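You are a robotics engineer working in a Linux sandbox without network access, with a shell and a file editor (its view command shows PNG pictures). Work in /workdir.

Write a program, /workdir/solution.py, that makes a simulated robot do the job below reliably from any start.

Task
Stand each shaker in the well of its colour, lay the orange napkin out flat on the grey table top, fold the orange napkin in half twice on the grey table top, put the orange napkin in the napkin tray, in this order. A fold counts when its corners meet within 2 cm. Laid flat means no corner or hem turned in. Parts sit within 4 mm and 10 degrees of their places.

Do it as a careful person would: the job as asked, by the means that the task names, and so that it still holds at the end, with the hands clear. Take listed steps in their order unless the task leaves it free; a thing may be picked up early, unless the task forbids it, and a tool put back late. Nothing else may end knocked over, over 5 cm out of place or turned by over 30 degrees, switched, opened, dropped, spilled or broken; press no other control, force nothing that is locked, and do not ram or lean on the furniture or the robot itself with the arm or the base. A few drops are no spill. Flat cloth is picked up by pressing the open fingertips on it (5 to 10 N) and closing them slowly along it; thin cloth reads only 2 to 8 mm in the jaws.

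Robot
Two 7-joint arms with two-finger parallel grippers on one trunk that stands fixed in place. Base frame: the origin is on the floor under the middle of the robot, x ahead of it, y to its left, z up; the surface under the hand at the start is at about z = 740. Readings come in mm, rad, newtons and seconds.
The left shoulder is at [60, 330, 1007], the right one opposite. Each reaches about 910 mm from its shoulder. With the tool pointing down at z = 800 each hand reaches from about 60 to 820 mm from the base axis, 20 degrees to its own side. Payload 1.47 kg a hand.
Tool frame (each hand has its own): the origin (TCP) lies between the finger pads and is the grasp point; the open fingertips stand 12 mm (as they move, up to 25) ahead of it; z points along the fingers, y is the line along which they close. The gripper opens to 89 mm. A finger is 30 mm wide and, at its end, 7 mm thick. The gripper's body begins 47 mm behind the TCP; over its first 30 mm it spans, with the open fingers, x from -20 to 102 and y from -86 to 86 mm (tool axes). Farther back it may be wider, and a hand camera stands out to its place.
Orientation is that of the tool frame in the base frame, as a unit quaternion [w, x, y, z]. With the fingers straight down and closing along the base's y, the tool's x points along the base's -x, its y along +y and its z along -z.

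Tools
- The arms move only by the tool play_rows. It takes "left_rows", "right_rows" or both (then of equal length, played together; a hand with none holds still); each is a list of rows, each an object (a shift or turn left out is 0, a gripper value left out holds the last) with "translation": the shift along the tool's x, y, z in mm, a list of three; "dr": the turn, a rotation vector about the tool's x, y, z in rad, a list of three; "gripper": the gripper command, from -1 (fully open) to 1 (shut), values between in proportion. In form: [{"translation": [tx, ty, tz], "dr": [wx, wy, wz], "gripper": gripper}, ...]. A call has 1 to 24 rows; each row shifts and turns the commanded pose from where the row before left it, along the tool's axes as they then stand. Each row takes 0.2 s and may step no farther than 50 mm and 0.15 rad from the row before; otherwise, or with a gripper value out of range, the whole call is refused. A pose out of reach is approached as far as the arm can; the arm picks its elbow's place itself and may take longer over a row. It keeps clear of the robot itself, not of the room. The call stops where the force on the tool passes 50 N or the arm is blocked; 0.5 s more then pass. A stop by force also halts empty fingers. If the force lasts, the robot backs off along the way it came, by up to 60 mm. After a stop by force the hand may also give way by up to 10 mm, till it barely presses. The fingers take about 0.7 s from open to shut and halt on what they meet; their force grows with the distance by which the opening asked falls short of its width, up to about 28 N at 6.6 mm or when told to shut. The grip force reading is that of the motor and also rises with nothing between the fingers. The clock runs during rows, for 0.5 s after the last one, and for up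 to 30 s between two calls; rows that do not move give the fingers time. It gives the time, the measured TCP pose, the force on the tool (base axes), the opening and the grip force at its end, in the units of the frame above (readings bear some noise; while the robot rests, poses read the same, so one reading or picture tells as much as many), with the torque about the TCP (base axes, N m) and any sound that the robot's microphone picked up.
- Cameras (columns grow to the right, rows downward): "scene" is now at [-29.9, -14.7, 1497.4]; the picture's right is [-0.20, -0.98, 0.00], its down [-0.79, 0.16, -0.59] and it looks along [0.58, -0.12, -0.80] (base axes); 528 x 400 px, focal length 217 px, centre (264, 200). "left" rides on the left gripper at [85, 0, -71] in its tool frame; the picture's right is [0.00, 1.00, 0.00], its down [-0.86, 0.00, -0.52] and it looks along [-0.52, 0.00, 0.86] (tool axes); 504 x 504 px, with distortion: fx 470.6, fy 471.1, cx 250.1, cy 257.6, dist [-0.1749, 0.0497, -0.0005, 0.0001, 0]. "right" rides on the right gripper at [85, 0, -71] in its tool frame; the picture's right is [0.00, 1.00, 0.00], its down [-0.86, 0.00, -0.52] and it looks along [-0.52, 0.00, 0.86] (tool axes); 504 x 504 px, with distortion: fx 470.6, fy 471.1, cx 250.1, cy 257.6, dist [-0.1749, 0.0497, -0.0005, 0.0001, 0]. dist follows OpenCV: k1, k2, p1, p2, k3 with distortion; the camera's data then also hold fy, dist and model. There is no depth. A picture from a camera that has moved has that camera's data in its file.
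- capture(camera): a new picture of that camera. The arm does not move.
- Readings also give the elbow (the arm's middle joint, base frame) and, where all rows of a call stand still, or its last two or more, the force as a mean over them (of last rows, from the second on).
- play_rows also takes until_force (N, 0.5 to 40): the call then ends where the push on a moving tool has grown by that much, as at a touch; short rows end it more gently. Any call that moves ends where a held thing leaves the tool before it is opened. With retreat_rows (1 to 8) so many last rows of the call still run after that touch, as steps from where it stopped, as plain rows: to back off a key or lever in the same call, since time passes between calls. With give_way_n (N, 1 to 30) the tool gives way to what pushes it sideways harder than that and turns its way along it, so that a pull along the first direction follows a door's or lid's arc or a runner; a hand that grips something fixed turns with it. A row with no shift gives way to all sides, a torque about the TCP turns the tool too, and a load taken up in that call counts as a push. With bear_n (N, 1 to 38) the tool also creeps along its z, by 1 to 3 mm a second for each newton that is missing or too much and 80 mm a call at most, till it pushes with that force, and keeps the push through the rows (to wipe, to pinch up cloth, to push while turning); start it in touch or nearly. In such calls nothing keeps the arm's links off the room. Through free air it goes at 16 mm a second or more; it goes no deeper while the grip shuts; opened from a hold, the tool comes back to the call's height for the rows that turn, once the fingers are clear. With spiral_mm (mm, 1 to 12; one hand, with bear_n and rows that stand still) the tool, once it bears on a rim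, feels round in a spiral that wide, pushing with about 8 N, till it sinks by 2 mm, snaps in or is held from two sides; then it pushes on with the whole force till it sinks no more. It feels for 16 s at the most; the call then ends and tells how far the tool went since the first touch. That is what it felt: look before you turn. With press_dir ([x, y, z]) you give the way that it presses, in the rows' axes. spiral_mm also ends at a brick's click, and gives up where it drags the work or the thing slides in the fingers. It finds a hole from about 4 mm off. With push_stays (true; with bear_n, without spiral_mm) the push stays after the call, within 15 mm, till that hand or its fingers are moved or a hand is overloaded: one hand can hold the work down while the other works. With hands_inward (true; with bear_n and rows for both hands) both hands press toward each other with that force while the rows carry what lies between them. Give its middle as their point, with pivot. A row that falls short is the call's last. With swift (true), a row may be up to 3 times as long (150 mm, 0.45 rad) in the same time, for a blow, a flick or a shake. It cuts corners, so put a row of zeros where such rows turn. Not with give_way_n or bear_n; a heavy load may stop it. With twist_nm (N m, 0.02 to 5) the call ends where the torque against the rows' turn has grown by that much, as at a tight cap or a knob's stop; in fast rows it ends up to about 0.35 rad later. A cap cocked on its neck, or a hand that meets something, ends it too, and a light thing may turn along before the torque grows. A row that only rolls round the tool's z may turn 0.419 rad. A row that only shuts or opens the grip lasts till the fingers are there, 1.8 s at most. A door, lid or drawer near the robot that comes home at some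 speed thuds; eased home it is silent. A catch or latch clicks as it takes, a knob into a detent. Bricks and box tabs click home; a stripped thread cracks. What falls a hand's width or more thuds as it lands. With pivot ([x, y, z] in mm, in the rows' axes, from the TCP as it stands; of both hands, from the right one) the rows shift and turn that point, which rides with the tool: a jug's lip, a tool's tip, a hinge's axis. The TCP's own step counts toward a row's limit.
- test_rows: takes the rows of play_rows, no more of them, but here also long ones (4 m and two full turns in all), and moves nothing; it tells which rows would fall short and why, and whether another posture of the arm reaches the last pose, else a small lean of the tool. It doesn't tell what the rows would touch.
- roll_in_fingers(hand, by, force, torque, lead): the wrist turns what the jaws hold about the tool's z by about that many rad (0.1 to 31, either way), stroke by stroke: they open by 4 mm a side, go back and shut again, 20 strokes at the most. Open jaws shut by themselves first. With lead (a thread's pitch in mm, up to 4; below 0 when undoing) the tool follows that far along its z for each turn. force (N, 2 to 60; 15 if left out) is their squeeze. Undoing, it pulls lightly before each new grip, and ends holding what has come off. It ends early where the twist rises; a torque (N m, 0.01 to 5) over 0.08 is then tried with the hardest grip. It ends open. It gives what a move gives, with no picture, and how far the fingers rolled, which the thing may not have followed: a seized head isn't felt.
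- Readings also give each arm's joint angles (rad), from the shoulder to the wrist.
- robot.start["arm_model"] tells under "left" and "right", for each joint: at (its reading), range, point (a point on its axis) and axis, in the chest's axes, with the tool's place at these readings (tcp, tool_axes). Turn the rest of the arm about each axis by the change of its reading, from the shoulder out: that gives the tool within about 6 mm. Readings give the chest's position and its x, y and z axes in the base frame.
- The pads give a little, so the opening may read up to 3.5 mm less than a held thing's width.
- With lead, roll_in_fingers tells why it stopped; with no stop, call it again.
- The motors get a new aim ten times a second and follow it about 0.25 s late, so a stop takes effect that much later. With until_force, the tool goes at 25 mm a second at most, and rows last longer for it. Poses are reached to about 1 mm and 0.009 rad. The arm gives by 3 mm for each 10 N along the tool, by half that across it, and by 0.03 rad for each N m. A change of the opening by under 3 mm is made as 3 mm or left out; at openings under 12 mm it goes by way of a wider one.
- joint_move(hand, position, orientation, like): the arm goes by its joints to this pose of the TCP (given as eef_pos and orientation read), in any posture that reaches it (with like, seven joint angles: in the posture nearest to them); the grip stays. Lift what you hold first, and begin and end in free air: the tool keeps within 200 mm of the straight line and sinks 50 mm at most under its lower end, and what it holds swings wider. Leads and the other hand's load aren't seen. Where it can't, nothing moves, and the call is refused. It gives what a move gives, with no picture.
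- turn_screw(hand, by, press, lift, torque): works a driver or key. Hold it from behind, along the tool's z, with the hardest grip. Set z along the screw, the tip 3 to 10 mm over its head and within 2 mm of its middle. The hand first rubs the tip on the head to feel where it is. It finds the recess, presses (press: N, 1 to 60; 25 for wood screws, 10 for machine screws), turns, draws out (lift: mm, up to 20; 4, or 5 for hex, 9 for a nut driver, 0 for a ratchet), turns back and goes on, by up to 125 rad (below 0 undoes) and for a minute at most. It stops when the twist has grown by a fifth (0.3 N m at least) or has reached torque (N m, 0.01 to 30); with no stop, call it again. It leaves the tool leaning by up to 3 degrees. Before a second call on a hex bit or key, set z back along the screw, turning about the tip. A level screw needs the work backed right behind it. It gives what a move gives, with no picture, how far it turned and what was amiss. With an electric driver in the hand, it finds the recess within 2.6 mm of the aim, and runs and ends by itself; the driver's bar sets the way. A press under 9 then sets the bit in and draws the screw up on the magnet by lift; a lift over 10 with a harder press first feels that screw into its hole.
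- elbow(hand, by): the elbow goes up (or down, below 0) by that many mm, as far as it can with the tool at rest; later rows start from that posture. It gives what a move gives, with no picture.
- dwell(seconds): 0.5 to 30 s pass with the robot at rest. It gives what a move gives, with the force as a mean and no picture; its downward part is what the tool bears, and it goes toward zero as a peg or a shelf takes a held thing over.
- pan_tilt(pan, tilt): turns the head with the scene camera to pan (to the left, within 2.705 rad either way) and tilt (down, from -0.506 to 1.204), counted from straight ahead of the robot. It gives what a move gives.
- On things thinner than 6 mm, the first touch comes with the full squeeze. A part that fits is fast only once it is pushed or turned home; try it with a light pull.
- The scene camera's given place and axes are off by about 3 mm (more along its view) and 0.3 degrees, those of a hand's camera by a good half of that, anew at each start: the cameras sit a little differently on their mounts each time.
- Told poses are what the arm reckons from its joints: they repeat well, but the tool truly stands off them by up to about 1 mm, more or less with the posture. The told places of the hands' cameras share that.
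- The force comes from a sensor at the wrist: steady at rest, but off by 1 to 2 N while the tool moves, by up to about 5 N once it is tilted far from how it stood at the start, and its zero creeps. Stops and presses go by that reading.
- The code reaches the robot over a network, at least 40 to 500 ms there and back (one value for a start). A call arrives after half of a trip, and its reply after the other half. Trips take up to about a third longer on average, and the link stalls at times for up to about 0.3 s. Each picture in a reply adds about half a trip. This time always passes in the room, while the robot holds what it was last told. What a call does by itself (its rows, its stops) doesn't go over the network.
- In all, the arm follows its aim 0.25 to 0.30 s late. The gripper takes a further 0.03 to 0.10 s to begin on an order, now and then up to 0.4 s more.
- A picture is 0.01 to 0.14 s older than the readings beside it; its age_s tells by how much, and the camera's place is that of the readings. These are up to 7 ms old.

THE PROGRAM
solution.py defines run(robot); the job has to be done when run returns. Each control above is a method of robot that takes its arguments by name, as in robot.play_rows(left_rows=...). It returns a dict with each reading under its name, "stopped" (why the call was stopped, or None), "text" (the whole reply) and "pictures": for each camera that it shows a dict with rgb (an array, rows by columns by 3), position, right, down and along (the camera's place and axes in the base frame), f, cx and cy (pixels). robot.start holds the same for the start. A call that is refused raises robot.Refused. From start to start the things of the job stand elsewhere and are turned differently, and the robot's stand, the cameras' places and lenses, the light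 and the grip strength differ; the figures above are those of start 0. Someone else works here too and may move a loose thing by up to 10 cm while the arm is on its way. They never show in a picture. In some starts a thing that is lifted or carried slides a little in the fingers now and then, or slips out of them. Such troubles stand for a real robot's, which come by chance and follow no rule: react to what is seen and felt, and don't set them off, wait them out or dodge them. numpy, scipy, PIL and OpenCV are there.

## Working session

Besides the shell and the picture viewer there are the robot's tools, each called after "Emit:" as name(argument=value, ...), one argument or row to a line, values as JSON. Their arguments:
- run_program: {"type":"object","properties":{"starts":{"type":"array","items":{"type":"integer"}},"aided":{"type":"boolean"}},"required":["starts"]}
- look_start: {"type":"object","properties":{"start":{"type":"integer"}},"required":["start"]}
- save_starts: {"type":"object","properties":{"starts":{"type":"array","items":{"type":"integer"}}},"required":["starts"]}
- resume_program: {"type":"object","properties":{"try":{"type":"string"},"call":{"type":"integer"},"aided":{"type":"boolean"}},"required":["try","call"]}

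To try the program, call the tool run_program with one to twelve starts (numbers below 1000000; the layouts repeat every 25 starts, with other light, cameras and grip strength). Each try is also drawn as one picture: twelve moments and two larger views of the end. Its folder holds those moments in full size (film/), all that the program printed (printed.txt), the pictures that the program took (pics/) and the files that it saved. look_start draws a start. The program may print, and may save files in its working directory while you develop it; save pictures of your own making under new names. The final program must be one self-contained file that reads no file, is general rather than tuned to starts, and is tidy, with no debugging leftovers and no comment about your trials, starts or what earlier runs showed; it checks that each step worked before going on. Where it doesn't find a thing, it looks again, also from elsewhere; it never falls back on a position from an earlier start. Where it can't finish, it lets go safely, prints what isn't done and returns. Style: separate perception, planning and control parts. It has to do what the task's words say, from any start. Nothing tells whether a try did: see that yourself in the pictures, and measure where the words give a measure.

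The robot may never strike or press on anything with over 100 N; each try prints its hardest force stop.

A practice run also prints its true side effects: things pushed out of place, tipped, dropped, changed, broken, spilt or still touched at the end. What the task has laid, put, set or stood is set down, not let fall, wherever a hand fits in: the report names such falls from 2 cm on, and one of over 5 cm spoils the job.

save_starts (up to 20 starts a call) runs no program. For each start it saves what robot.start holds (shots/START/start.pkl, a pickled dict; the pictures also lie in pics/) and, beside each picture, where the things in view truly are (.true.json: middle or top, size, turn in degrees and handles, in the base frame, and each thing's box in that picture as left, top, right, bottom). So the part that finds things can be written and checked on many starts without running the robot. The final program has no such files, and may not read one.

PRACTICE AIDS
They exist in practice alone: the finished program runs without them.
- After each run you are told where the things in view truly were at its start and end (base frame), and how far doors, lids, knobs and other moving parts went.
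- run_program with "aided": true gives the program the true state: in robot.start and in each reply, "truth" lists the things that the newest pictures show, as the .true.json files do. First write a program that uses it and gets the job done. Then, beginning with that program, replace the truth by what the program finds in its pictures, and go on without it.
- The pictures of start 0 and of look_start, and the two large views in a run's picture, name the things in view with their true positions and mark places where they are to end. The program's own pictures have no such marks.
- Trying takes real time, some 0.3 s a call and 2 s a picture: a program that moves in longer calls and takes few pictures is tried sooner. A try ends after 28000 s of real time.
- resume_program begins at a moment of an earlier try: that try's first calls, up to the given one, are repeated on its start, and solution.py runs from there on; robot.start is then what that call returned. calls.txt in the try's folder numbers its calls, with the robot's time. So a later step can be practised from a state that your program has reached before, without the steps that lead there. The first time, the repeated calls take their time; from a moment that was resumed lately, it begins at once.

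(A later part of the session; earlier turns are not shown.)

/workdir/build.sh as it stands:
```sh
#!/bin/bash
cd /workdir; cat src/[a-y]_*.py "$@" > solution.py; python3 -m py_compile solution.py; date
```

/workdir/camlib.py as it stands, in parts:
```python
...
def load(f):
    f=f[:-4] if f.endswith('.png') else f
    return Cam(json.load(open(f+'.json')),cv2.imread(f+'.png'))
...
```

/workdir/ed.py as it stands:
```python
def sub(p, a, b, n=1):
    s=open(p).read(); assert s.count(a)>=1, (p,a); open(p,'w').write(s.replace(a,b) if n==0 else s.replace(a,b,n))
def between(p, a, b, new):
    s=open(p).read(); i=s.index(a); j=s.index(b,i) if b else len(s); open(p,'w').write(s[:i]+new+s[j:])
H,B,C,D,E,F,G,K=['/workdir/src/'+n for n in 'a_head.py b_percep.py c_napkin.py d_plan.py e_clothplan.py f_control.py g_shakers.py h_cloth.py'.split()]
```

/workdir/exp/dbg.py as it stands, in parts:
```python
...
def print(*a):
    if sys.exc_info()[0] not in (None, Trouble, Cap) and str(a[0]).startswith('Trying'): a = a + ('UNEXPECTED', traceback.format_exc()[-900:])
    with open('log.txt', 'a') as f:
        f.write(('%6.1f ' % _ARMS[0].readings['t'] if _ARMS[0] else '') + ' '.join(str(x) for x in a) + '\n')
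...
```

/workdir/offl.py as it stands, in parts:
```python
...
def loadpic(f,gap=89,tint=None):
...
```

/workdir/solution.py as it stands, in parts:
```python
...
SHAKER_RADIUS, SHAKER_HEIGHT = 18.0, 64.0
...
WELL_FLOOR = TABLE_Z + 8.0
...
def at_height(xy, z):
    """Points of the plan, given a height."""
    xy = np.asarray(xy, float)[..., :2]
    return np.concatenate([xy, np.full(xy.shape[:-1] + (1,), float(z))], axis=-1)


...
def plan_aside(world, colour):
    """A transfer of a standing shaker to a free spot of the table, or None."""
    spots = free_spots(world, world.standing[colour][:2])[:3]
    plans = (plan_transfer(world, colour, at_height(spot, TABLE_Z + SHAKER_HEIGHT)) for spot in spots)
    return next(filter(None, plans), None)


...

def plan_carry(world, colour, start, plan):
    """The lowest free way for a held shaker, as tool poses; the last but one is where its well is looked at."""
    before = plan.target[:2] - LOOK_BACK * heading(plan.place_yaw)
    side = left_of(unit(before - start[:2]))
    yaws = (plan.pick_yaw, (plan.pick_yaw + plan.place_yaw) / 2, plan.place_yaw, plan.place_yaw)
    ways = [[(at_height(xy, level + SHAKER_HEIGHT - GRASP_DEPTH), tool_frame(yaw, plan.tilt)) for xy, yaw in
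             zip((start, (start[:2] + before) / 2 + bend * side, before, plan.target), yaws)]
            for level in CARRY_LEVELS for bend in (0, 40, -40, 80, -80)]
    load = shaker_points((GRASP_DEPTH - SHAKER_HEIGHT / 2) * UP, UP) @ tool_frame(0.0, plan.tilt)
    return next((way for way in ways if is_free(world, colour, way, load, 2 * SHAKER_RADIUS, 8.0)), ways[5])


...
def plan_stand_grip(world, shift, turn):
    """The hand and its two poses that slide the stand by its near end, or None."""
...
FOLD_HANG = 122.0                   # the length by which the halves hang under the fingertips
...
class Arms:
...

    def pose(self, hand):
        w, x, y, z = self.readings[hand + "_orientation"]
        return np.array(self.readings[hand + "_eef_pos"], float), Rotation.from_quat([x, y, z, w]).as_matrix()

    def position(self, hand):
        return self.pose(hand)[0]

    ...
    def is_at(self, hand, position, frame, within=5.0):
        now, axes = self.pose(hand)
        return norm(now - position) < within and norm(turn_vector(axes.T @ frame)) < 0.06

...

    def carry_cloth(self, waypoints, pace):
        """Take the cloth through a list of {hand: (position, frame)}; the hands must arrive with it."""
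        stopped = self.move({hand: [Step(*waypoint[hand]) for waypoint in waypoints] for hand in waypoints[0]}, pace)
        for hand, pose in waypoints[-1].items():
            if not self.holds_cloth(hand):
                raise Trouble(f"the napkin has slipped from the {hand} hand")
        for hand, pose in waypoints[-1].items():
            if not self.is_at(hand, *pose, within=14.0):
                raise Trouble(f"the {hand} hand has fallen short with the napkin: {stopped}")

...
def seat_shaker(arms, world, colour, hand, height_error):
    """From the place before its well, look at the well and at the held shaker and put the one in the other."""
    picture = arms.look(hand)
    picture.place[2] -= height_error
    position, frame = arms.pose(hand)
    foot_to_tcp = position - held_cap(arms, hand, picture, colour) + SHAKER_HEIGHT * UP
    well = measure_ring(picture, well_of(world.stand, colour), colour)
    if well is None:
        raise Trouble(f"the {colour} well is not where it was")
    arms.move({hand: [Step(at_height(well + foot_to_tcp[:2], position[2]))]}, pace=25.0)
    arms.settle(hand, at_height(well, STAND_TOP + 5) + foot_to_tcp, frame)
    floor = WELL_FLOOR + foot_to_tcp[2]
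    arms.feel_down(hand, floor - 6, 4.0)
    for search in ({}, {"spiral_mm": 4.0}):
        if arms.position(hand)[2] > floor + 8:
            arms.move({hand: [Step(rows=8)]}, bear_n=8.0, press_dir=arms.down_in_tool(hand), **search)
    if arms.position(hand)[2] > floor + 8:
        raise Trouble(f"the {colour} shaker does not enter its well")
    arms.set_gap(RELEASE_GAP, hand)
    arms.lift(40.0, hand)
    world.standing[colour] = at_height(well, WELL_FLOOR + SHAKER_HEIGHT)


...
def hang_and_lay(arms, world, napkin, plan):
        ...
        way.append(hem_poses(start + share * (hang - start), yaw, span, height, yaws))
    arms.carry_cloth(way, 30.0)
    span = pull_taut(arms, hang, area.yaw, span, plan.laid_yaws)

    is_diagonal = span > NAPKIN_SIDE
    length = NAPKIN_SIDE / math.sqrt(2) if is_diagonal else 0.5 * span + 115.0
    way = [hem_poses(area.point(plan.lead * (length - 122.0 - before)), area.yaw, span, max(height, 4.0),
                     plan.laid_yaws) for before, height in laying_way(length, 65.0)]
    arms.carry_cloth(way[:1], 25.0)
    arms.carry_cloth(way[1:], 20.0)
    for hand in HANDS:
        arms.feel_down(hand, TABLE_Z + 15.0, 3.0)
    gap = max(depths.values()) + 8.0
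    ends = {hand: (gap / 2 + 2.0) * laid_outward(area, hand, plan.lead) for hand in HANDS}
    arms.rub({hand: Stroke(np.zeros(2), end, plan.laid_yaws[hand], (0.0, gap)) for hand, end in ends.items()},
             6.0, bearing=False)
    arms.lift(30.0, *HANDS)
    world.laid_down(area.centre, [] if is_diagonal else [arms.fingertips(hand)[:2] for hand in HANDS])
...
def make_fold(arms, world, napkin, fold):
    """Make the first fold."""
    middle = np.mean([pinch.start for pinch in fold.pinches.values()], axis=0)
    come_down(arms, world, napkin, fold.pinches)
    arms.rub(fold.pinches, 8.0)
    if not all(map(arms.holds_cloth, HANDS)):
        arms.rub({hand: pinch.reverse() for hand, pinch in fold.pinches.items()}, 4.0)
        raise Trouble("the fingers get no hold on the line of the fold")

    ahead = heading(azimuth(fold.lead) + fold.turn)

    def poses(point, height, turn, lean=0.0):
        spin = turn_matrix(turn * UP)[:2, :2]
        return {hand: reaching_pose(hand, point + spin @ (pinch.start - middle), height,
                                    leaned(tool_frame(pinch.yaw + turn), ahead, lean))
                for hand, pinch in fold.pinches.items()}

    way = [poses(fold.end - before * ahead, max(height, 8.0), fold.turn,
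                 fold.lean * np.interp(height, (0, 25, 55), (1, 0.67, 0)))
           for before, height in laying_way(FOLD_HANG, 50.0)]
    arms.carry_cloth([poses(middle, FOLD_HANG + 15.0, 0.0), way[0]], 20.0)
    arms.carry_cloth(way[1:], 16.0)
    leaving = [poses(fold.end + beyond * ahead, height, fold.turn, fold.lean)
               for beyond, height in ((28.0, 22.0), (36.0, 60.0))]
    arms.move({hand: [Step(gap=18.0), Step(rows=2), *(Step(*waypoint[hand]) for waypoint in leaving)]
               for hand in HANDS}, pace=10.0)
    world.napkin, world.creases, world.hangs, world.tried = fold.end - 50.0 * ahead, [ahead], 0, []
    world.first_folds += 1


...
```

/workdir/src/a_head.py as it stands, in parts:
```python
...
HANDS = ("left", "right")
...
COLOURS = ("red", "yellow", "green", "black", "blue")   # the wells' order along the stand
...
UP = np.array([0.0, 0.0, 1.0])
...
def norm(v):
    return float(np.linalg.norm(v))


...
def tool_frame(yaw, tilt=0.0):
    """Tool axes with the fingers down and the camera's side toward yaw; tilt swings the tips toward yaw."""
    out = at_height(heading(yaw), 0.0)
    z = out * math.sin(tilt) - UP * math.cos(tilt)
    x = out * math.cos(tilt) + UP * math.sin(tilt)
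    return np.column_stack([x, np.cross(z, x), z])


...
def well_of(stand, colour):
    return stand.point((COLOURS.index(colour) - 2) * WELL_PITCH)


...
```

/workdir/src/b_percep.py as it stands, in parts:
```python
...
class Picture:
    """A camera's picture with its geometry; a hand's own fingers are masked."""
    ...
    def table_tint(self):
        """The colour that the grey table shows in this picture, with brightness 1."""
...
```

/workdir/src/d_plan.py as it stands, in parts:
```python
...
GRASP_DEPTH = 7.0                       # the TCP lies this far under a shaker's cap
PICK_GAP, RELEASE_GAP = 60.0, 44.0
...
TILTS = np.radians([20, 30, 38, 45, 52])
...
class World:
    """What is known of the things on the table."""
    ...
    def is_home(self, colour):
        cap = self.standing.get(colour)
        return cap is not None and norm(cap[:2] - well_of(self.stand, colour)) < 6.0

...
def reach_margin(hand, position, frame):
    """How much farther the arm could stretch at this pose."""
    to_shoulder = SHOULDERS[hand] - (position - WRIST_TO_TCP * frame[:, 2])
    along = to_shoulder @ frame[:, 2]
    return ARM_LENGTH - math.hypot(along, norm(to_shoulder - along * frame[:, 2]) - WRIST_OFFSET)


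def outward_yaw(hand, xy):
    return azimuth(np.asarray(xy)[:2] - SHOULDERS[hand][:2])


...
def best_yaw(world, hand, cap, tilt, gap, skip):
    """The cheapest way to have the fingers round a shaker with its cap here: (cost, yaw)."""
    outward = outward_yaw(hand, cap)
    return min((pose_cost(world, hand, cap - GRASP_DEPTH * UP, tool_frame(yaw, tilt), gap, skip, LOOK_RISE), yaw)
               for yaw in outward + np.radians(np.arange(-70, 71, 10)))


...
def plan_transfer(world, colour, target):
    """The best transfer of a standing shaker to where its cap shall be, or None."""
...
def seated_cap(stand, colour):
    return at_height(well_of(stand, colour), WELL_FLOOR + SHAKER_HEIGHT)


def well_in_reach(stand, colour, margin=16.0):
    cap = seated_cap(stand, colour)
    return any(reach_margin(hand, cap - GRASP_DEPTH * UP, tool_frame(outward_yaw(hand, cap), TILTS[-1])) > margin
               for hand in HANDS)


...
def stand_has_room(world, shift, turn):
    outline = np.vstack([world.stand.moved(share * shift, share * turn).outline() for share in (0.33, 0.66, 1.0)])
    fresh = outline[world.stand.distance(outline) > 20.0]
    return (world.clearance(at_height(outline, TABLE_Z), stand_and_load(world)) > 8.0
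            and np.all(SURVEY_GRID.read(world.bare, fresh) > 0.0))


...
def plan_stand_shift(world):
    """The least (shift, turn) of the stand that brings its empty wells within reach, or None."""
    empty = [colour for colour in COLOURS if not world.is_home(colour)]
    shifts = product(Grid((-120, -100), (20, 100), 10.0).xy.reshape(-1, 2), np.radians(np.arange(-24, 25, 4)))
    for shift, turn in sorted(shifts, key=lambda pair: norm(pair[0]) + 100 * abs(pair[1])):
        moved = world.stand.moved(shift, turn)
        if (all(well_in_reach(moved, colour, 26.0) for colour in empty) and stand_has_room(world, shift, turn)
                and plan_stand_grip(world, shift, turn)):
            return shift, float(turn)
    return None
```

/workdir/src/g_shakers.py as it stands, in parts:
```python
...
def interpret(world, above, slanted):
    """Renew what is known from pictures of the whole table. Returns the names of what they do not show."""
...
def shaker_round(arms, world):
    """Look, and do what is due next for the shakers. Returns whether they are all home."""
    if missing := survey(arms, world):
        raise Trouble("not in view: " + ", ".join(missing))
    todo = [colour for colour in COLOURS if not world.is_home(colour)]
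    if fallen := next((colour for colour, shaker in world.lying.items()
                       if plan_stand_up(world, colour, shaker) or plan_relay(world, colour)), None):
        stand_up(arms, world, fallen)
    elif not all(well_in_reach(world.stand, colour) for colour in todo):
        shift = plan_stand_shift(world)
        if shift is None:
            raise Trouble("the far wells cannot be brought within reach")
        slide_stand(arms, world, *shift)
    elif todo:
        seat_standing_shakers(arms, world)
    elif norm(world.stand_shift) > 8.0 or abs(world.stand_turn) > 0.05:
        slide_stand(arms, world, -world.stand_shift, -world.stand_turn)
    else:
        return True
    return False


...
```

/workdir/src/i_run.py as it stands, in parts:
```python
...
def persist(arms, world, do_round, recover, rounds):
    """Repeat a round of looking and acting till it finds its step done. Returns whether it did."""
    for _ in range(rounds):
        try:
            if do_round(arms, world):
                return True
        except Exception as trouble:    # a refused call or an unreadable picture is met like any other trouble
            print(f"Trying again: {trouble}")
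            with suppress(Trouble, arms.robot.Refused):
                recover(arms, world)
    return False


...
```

View /workdir/m1.png

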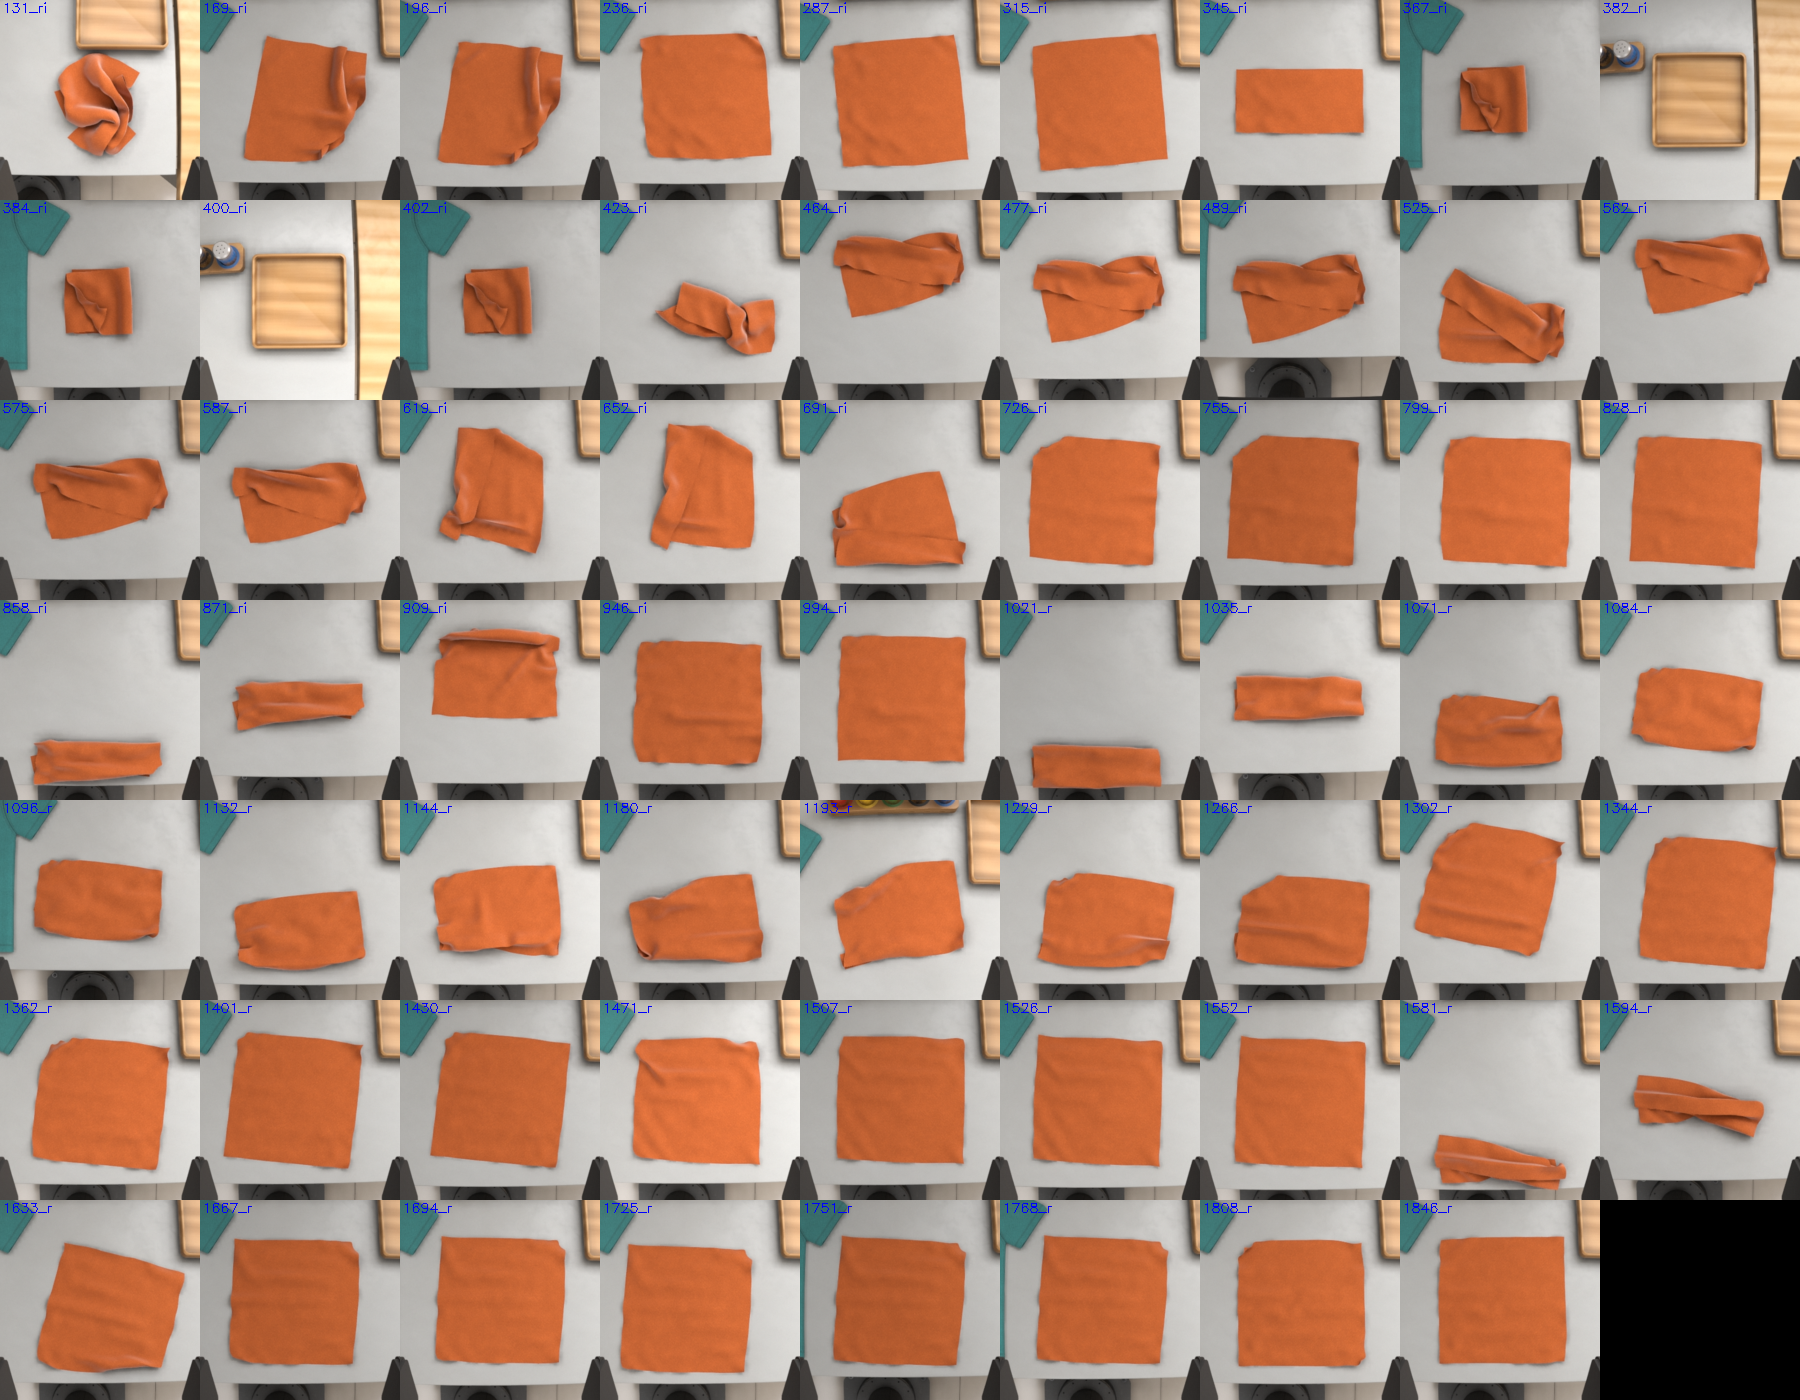

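```bash
cd /workdir && cp -r src src_bak16 && python3 - <<'E'
from ed import *
sub(D,'''def well_in_reach(stand, colour, margin=16.0):
    cap = seated_cap(stand, colour)
    return any(reach_margin(hand, cap - GRASP_DEPTH * UP, tool_frame(outward_yaw(hand, cap), TILTS[-1])) > margin
               for hand in HANDS)
''','''def well_in_reach(world, colour, margin=16.0):
    """Whether a hand gets a shaker to this well, past those that are seated already."""
    cap, loose = seated_cap(world.stand, colour), [name for name in COLOURS if not world.is_home(name)]
    hands = [hand for hand in HANDS
             if reach_margin(hand, cap - GRASP_DEPTH * UP, tool_frame(outward_yaw(hand, cap), TILTS[-1])) > margin]
    return any(best_yaw(world, hand, cap, tilt, RELEASE_GAP, loose)[0] < math.inf
               for hand, tilt in product(hands, TILTS))
''')
sub(D,'''        moved = world.stand.moved(shift, turn)
        if (all(well_in_reach(moved, colour, 26.0) for colour in empty) and stand_has_room(world, shift, turn)
''','''        stand = world.stand.moved(shift, turn)
        moved = replace(world, stand=stand, standing={c: seated_cap(stand, c) for c in COLOURS if c not in empty})
        if (all(well_in_reach(moved, colour, 26.0) for colour in empty) and stand_has_room(world, shift, turn)
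''')
sub(G,'''well_in_reach(world.stand, colour)''','''well_in_reach(world, colour)''')
E
cat > t88.py <<'E'
from offl import *
TRUE={'087_start129':((764,-41),-140),'087_start132':((786,-49),-111)}
for run in TRUE:
    fs=sorted(glob.glob(f'runs/{run}/pics/*.png'),key=lambda f:int(f.split('/')[-1].split('_')[0]))
    tints={}
    for cam in ('left','right','scene'):
        sp=[x for x in fs if cam in x and not os.path.basename(x).startswith('000')][0]
        d=json.load(open(sp[:-4]+'.json')); d['rgb']=cv2.imread(sp)[...,::-1]; tints[cam]=Picture(d).table_tint()
    idx=[i for i,f in enumerate(fs) if 'scene' in f and not os.path.basename(f).startswith('000')]
    w=World()
    for i in (idx[0],idx[1],idx[-2],idx[-1]):
        ps=[loadpic(f[:-4],tint=tints[f.split('_')[-1][:-4]]) for f in fs[i:i+5]]
        print(run,fs[i][-14:],interpret(w,ps[1:],ps[0]),w.stand.centre,round(math.degrees(w.stand.yaw),1),TRUE[run],{c:round(norm(p[:2]-well_of(w.stand,c)),1) for c,p in w.standing.items()})
    todo=[c for c in COLOURS if not w.is_home(c)]
    t=time.time(); print(todo,[well_in_reach(w,c) for c in todo],[plan_transfer(w,c,seated_cap(w.stand,c)) for c in todo],time.time()-t)
    if '132' in run:
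        print(plan_stand_shift(w),time.time()-t)
        import pickle; pickle.dump(w.__dict__,open('w132.pkl','wb'))
E
timeout 200 python3 t88.py; grep -n "TILTS =" src/d_plan.py
```

```text
087_start129 /004_scene.png [] [773.5 -35.6] 219.0 ((764, -41), -140) {'black': 115.3, 'green': 173.5, 'yellow': 274.3, 'red': 453.3, 'blue': 178.0}
087_start129 /075_scene.png [] [773.1 -36.2] 219.1 ((764, -41), -140) {'yellow': 130.3, 'black': 114.3, 'red': 0.7, 'green': 173.2, 'blue': 178.1}
087_start129 /936_scene.png [] [770.2 -42.1] 219.8 ((764, -41), -140) {'yellow': 1.2, 'red': 1.0, 'green': 0.7, 'black': 1.3, 'blue': 95.3}
087_start129 /973_scene.png [] [770.7 -42.4] 219.8 ((764, -41), -140) {'yellow': 1.2, 'red': 1.1, 'green': 0.8, 'blue': 93.0, 'black': 1.3}
['blue'] [True] [Transfer(cost=0.18277045187202515, hand='right', tilt=0.3490658503988659, pick_yaw=0.2624004291438797, place_yaw=0.3328801897572553, target=array([ 684.6, -114.1,  812. ]))] 0.31627511978149414
087_start132 /004_scene.png [] [787.7 -47. ] 249.8 ((786, -49), -111) {'yellow': 344.8, 'green': 379.1, 'black': 231.7, 'blue': 288.9, 'red': 282.8}
087_start132 /046_scene.png [] [787.9 -47.4] 249.8 ((786, -49), -111) {'green': 379.2, 'yellow': 0.8, 'red': 210.5, 'black': 232.2, 'blue': 289.3}
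087_start132 /632_scene.png [] [788.2 -47.8] 249.8 ((786, -49), -111) {'yellow': 1.0, 'red': 198.2, 'green': 1.6, 'blue': 1.5, 'black': 1.1}
087_start132 /656_scene.png [] [788.5 -47.3] 249.9 ((786, -49), -111) {'yellow': 1.0, 'green': 1.7, 'blue': 1.7, 'red': 210.3, 'black': 1.4}
['red'] [False] [None] 0.18143057823181152
(array([0., 0.]), 0.0) 0.20690107345581055
13:TILTS = np.radians([20, 30, 38, 45, 52])
```

```bash
cd /workdir && python3 - <<'E'
from ed import *
I='src/i_run.py'
sub(D,'''def well_in_reach(world, colour, margin=16.0):
    """Whether a hand gets a shaker to this well, past those that are seated already."""
    cap, loose = seated_cap(world.stand, colour), [name for name in COLOURS if not world.is_home(name)]
    hands = [hand for hand in HANDS
             if reach_margin(hand, cap - GRASP_DEPTH * UP, tool_frame(outward_yaw(hand, cap), TILTS[-1])) > margin]
    return any(best_yaw(world, hand, cap, tilt, RELEASE_GAP, loose)[0] < math.inf
               for hand, tilt in product(hands, TILTS))
''','''def well_in_reach(world, colour, spare=0.0):
    """Whether a hand gets a shaker to this well, past those that are seated already, with so much to spare."""
    cap, loose = seated_cap(world.stand, colour), [name for name in COLOURS if not world.is_home(name)]
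    margins = {hand: reach_margin(hand, cap - GRASP_DEPTH * UP, tool_frame(outward_yaw(hand, cap), TILTS[-1]))
               for hand in HANDS}
    return any(best_yaw(world, hand, cap, tilt, RELEASE_GAP + spare, loose)[0] < math.inf
               for hand, tilt in product(HANDS, TILTS) if margins[hand] > 16.0 + spare)
''')
sub(D,'''        if (all(well_in_reach(moved, colour, 26.0) for colour in empty) and stand_has_room(world, shift, turn)
                and plan_stand_grip(world, shift, turn)):''','''        if (norm(shift) > 15.0 and all(well_in_reach(moved, colour, 10.0) for colour in empty)
                and stand_has_room(world, shift, turn) and plan_stand_grip(world, shift, turn)):''')
sub(G,'''    world.standing[colour] = at_height(well, WELL_FLOOR + SHAKER_HEIGHT)
''','''    world.standing[colour] = seated_cap(world.stand, colour)
''')
sub(F,'''    def carry_cloth(self, waypoints, pace):
        """Take the cloth through a list of {hand: (position, frame)}; the hands must arrive with it."""
''','''    def carry_cloth(self, waypoints, pace, in_passing=False):
        """Take the cloth through a list of {hand: (position, frame)}; the hands must arrive, if in passing roughly."""
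''')
sub(F,'''            if not self.is_at(hand, *pose, within=14.0):
''','''            if not (norm(self.position(hand) - pose[0]) < 80.0 if in_passing else self.is_at(hand, *pose, within=14.0)):
''')
sub(F,'''    def pose(self, hand):
''','''    def seconds_used(self):
        return self.readings["t"] - self.robot.start["t"]

    def pose(self, hand):
''')
sub(K,'''    arms.carry_cloth(way[:1], 25.0)
''','''    arms.carry_cloth(way[:1], 25.0, in_passing=True)
''')
sub(K,'''    arms.carry_cloth([poses(middle, FOLD_HANG + 15.0, 0.0), way[0]], 20.0)
''','''    arms.carry_cloth([poses(middle, FOLD_HANG + 15.0, 0.0), way[0]], 20.0, in_passing=True)
''')
sub(I,'''JOB = (''','''TIME_BUDGET = 1250.0    # seconds after which no further round is begun
JOB = (''')
sub(I,'''    for _ in range(rounds):
        try:
''','''    for _ in range(rounds):
        if arms.seconds_used() > TIME_BUDGET:
            break
        try:
''')
E
./build.sh; awk 'length>120' solution.py; cat > t89.py <<'E'
from offl import *
import pickle
w=World(**pickle.load(open('w132.pkl','rb')))
t=time.time(); r=plan_stand_shift(w); print(r,time.time()-t)
st=w.stand.moved(*r); m=replace(w,stand=st,standing={c:(seated_cap(st,c) if w.is_home(c) else p) for c,p in w.standing.items()})
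print(plan_transfer(m,'red',seated_cap(st,'red')), plan_aside(m,'red'))
for run in ('082_start118','082_start123','087_start126','087_start140','087_start129','087_start132'):
    fs=sorted(glob.glob(f'runs/{run}/pics/*.png'),key=lambda f:int(f.split('/')[-1].split('_')[0]))
    tints={}
    for cam in ('left','right','scene'):
        sp=[x for x in fs if cam in x and not os.path.basename(x).startswith('000')][0]
        d=json.load(open(sp[:-4]+'.json')); d['rgb']=cv2.imread(sp)[...,::-1]; tints[cam]=Picture(d).table_tint()
    i=[i for i,f in enumerate(fs) if 'scene' in f and not os.path.basename(f).startswith('000')][0]
    w=World(); ps=[loadpic(f[:-4],tint=tints[f.split('_')[-1][:-4]]) for f in fs[i:i+5]]
    print(run,interpret(w,ps[1:],ps[0]),end=' '); t=time.time(); ok=[well_in_reach(w,c) for c in COLOURS]; print(ok,None if all(ok) else plan_stand_shift(w),'%.1f'%(time.time()-t))
E
timeout 200 python3 t89.py; python3 - <<'E'
import json,glob,numpy as np
fs=sorted(glob.glob('/workdir/runs/087_start133/pics/*.json'),key=lambda f:int(f.split('/')[-1].split('_')[0]))
for f in fs:
    n=int(f.split('/')[-1].split('_')[0])
    if 325<n<346 or 838<n<859: d=json.load(open(f)); print(n,f[-10:],np.round(d['position']),np.round(d['along'],2))
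E
```

```text
(array([-20.,   0.]), 0.0) 0.07155513763427734
Transfer(cost=2.7360250245983497, hand='left', tilt=0.5235987755982988, pick_yaw=-0.5970973995716483, place_yaw=-0.3493676488922839, target=array([807. ,  57.9, 812. ])) Transfer(cost=0.18277045187202515, hand='right', tilt=0.3490658503988659, pick_yaw=0.3718868136523902, place_yaw=0.49180917598869855, target=array([620., -30., 804.]))
082_start118 [] [True, True, True, False, False] (array([-20.,  10.]), 0.2792526803190927) 4.1
082_start123 [] [True, True, True, False, False] (array([-70., -90.]), -0.2792526803190927) 92.3
087_start126 [] [True, True, True, True, True] None 0.0
087_start140 [] [True, True, True, True, True] None 0.0
087_start129 [] [True, True, True, True, True] None 0.0
087_start132 [] [True, True, True, True, True] None 0.0
331 _left.json [449. 101. 942.] [ 0.05 -0.51 -0.86]
345 right.json [ 406.  -93. 1240.] [ 0.  0. -1.]
844 _left.json [465. 102. 941.] [-0.03 -0.51 -0.86]
858 right.json [ 402.  -99. 1241.] [ 0.01  0.   -1.  ]
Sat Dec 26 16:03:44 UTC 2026
```

```bash
cd /workdir && python3 - <<'E'
from ed import *
between(D,'def well_in_reach(','def plan_carry(','''def reaching_hands(stand, colour, spare):
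    """The hands whose arms are long enough for this well."""
    cap = seated_cap(stand, colour)
    return [hand for hand in HANDS
            if reach_margin(hand, cap - GRASP_DEPTH * UP, tool_frame(outward_yaw(hand, cap), TILTS[-1])) > 16.0 + spare]


def well_in_reach(world, colour, spare=0.0):
    """Whether a hand gets a shaker to this well, past those that are seated already, with so much to spare."""
    cap, loose = seated_cap(world.stand, colour), [name for name in COLOURS if not world.is_home(name)]
    return any(best_yaw(world, hand, cap, tilt, RELEASE_GAP + spare, loose)[0] < math.inf
               for hand, tilt in product(reaching_hands(world.stand, colour, spare), TILTS))


''')
sub(D,'''        if (norm(shift) > 15.0 and all(well_in_reach(moved, colour, 10.0) for colour in empty)
                and stand_has_room(world, shift, turn) and plan_stand_grip(world, shift, turn)):''','''        if (norm(shift) > 15.0 and all(reaching_hands(stand, colour, 10.0) for colour in empty)
                and stand_has_room(world, shift, turn) and plan_stand_grip(world, shift, turn)
                and all(well_in_reach(moved, colour, 10.0) for colour in empty)):''')
E
./build.sh; grep -n "def plan_carry\|def well_in_reach\|def reaching_hands" solution.py; awk 'length>120' solution.py; sed -i "s/'087_start126','087_start140','087_start129','087_start132'/'087_start126'/" t89.py; timeout 100 python3 t89.py
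```

```text
1046:def reaching_hands(stand, colour, spare):
1053:def well_in_reach(world, colour, spare=0.0):
1060:def plan_carry(world, colour, start, plan):
(array([-20.,   0.]), 0.0) 0.05814933776855469
Transfer(cost=2.7360250245983497, hand='left', tilt=0.5235987755982988, pick_yaw=-0.5970973995716483, place_yaw=-0.3493676488922839, target=array([807. ,  57.9, 812. ])) Transfer(cost=0.18277045187202515, hand='right', tilt=0.3490658503988659, pick_yaw=0.3718868136523902, place_yaw=0.49180917598869855, target=array([620., -30., 804.]))
082_start118 [] [True, True, True, False, False] (array([-20.,  10.]), 0.2792526803190927) 0.2
082_start123 [] [True, True, True, False, False] (array([-70., -90.]), -0.2792526803190927) 3.9
087_start126 [] [True, True, True, True, True] None 0.0
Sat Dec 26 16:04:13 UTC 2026
```

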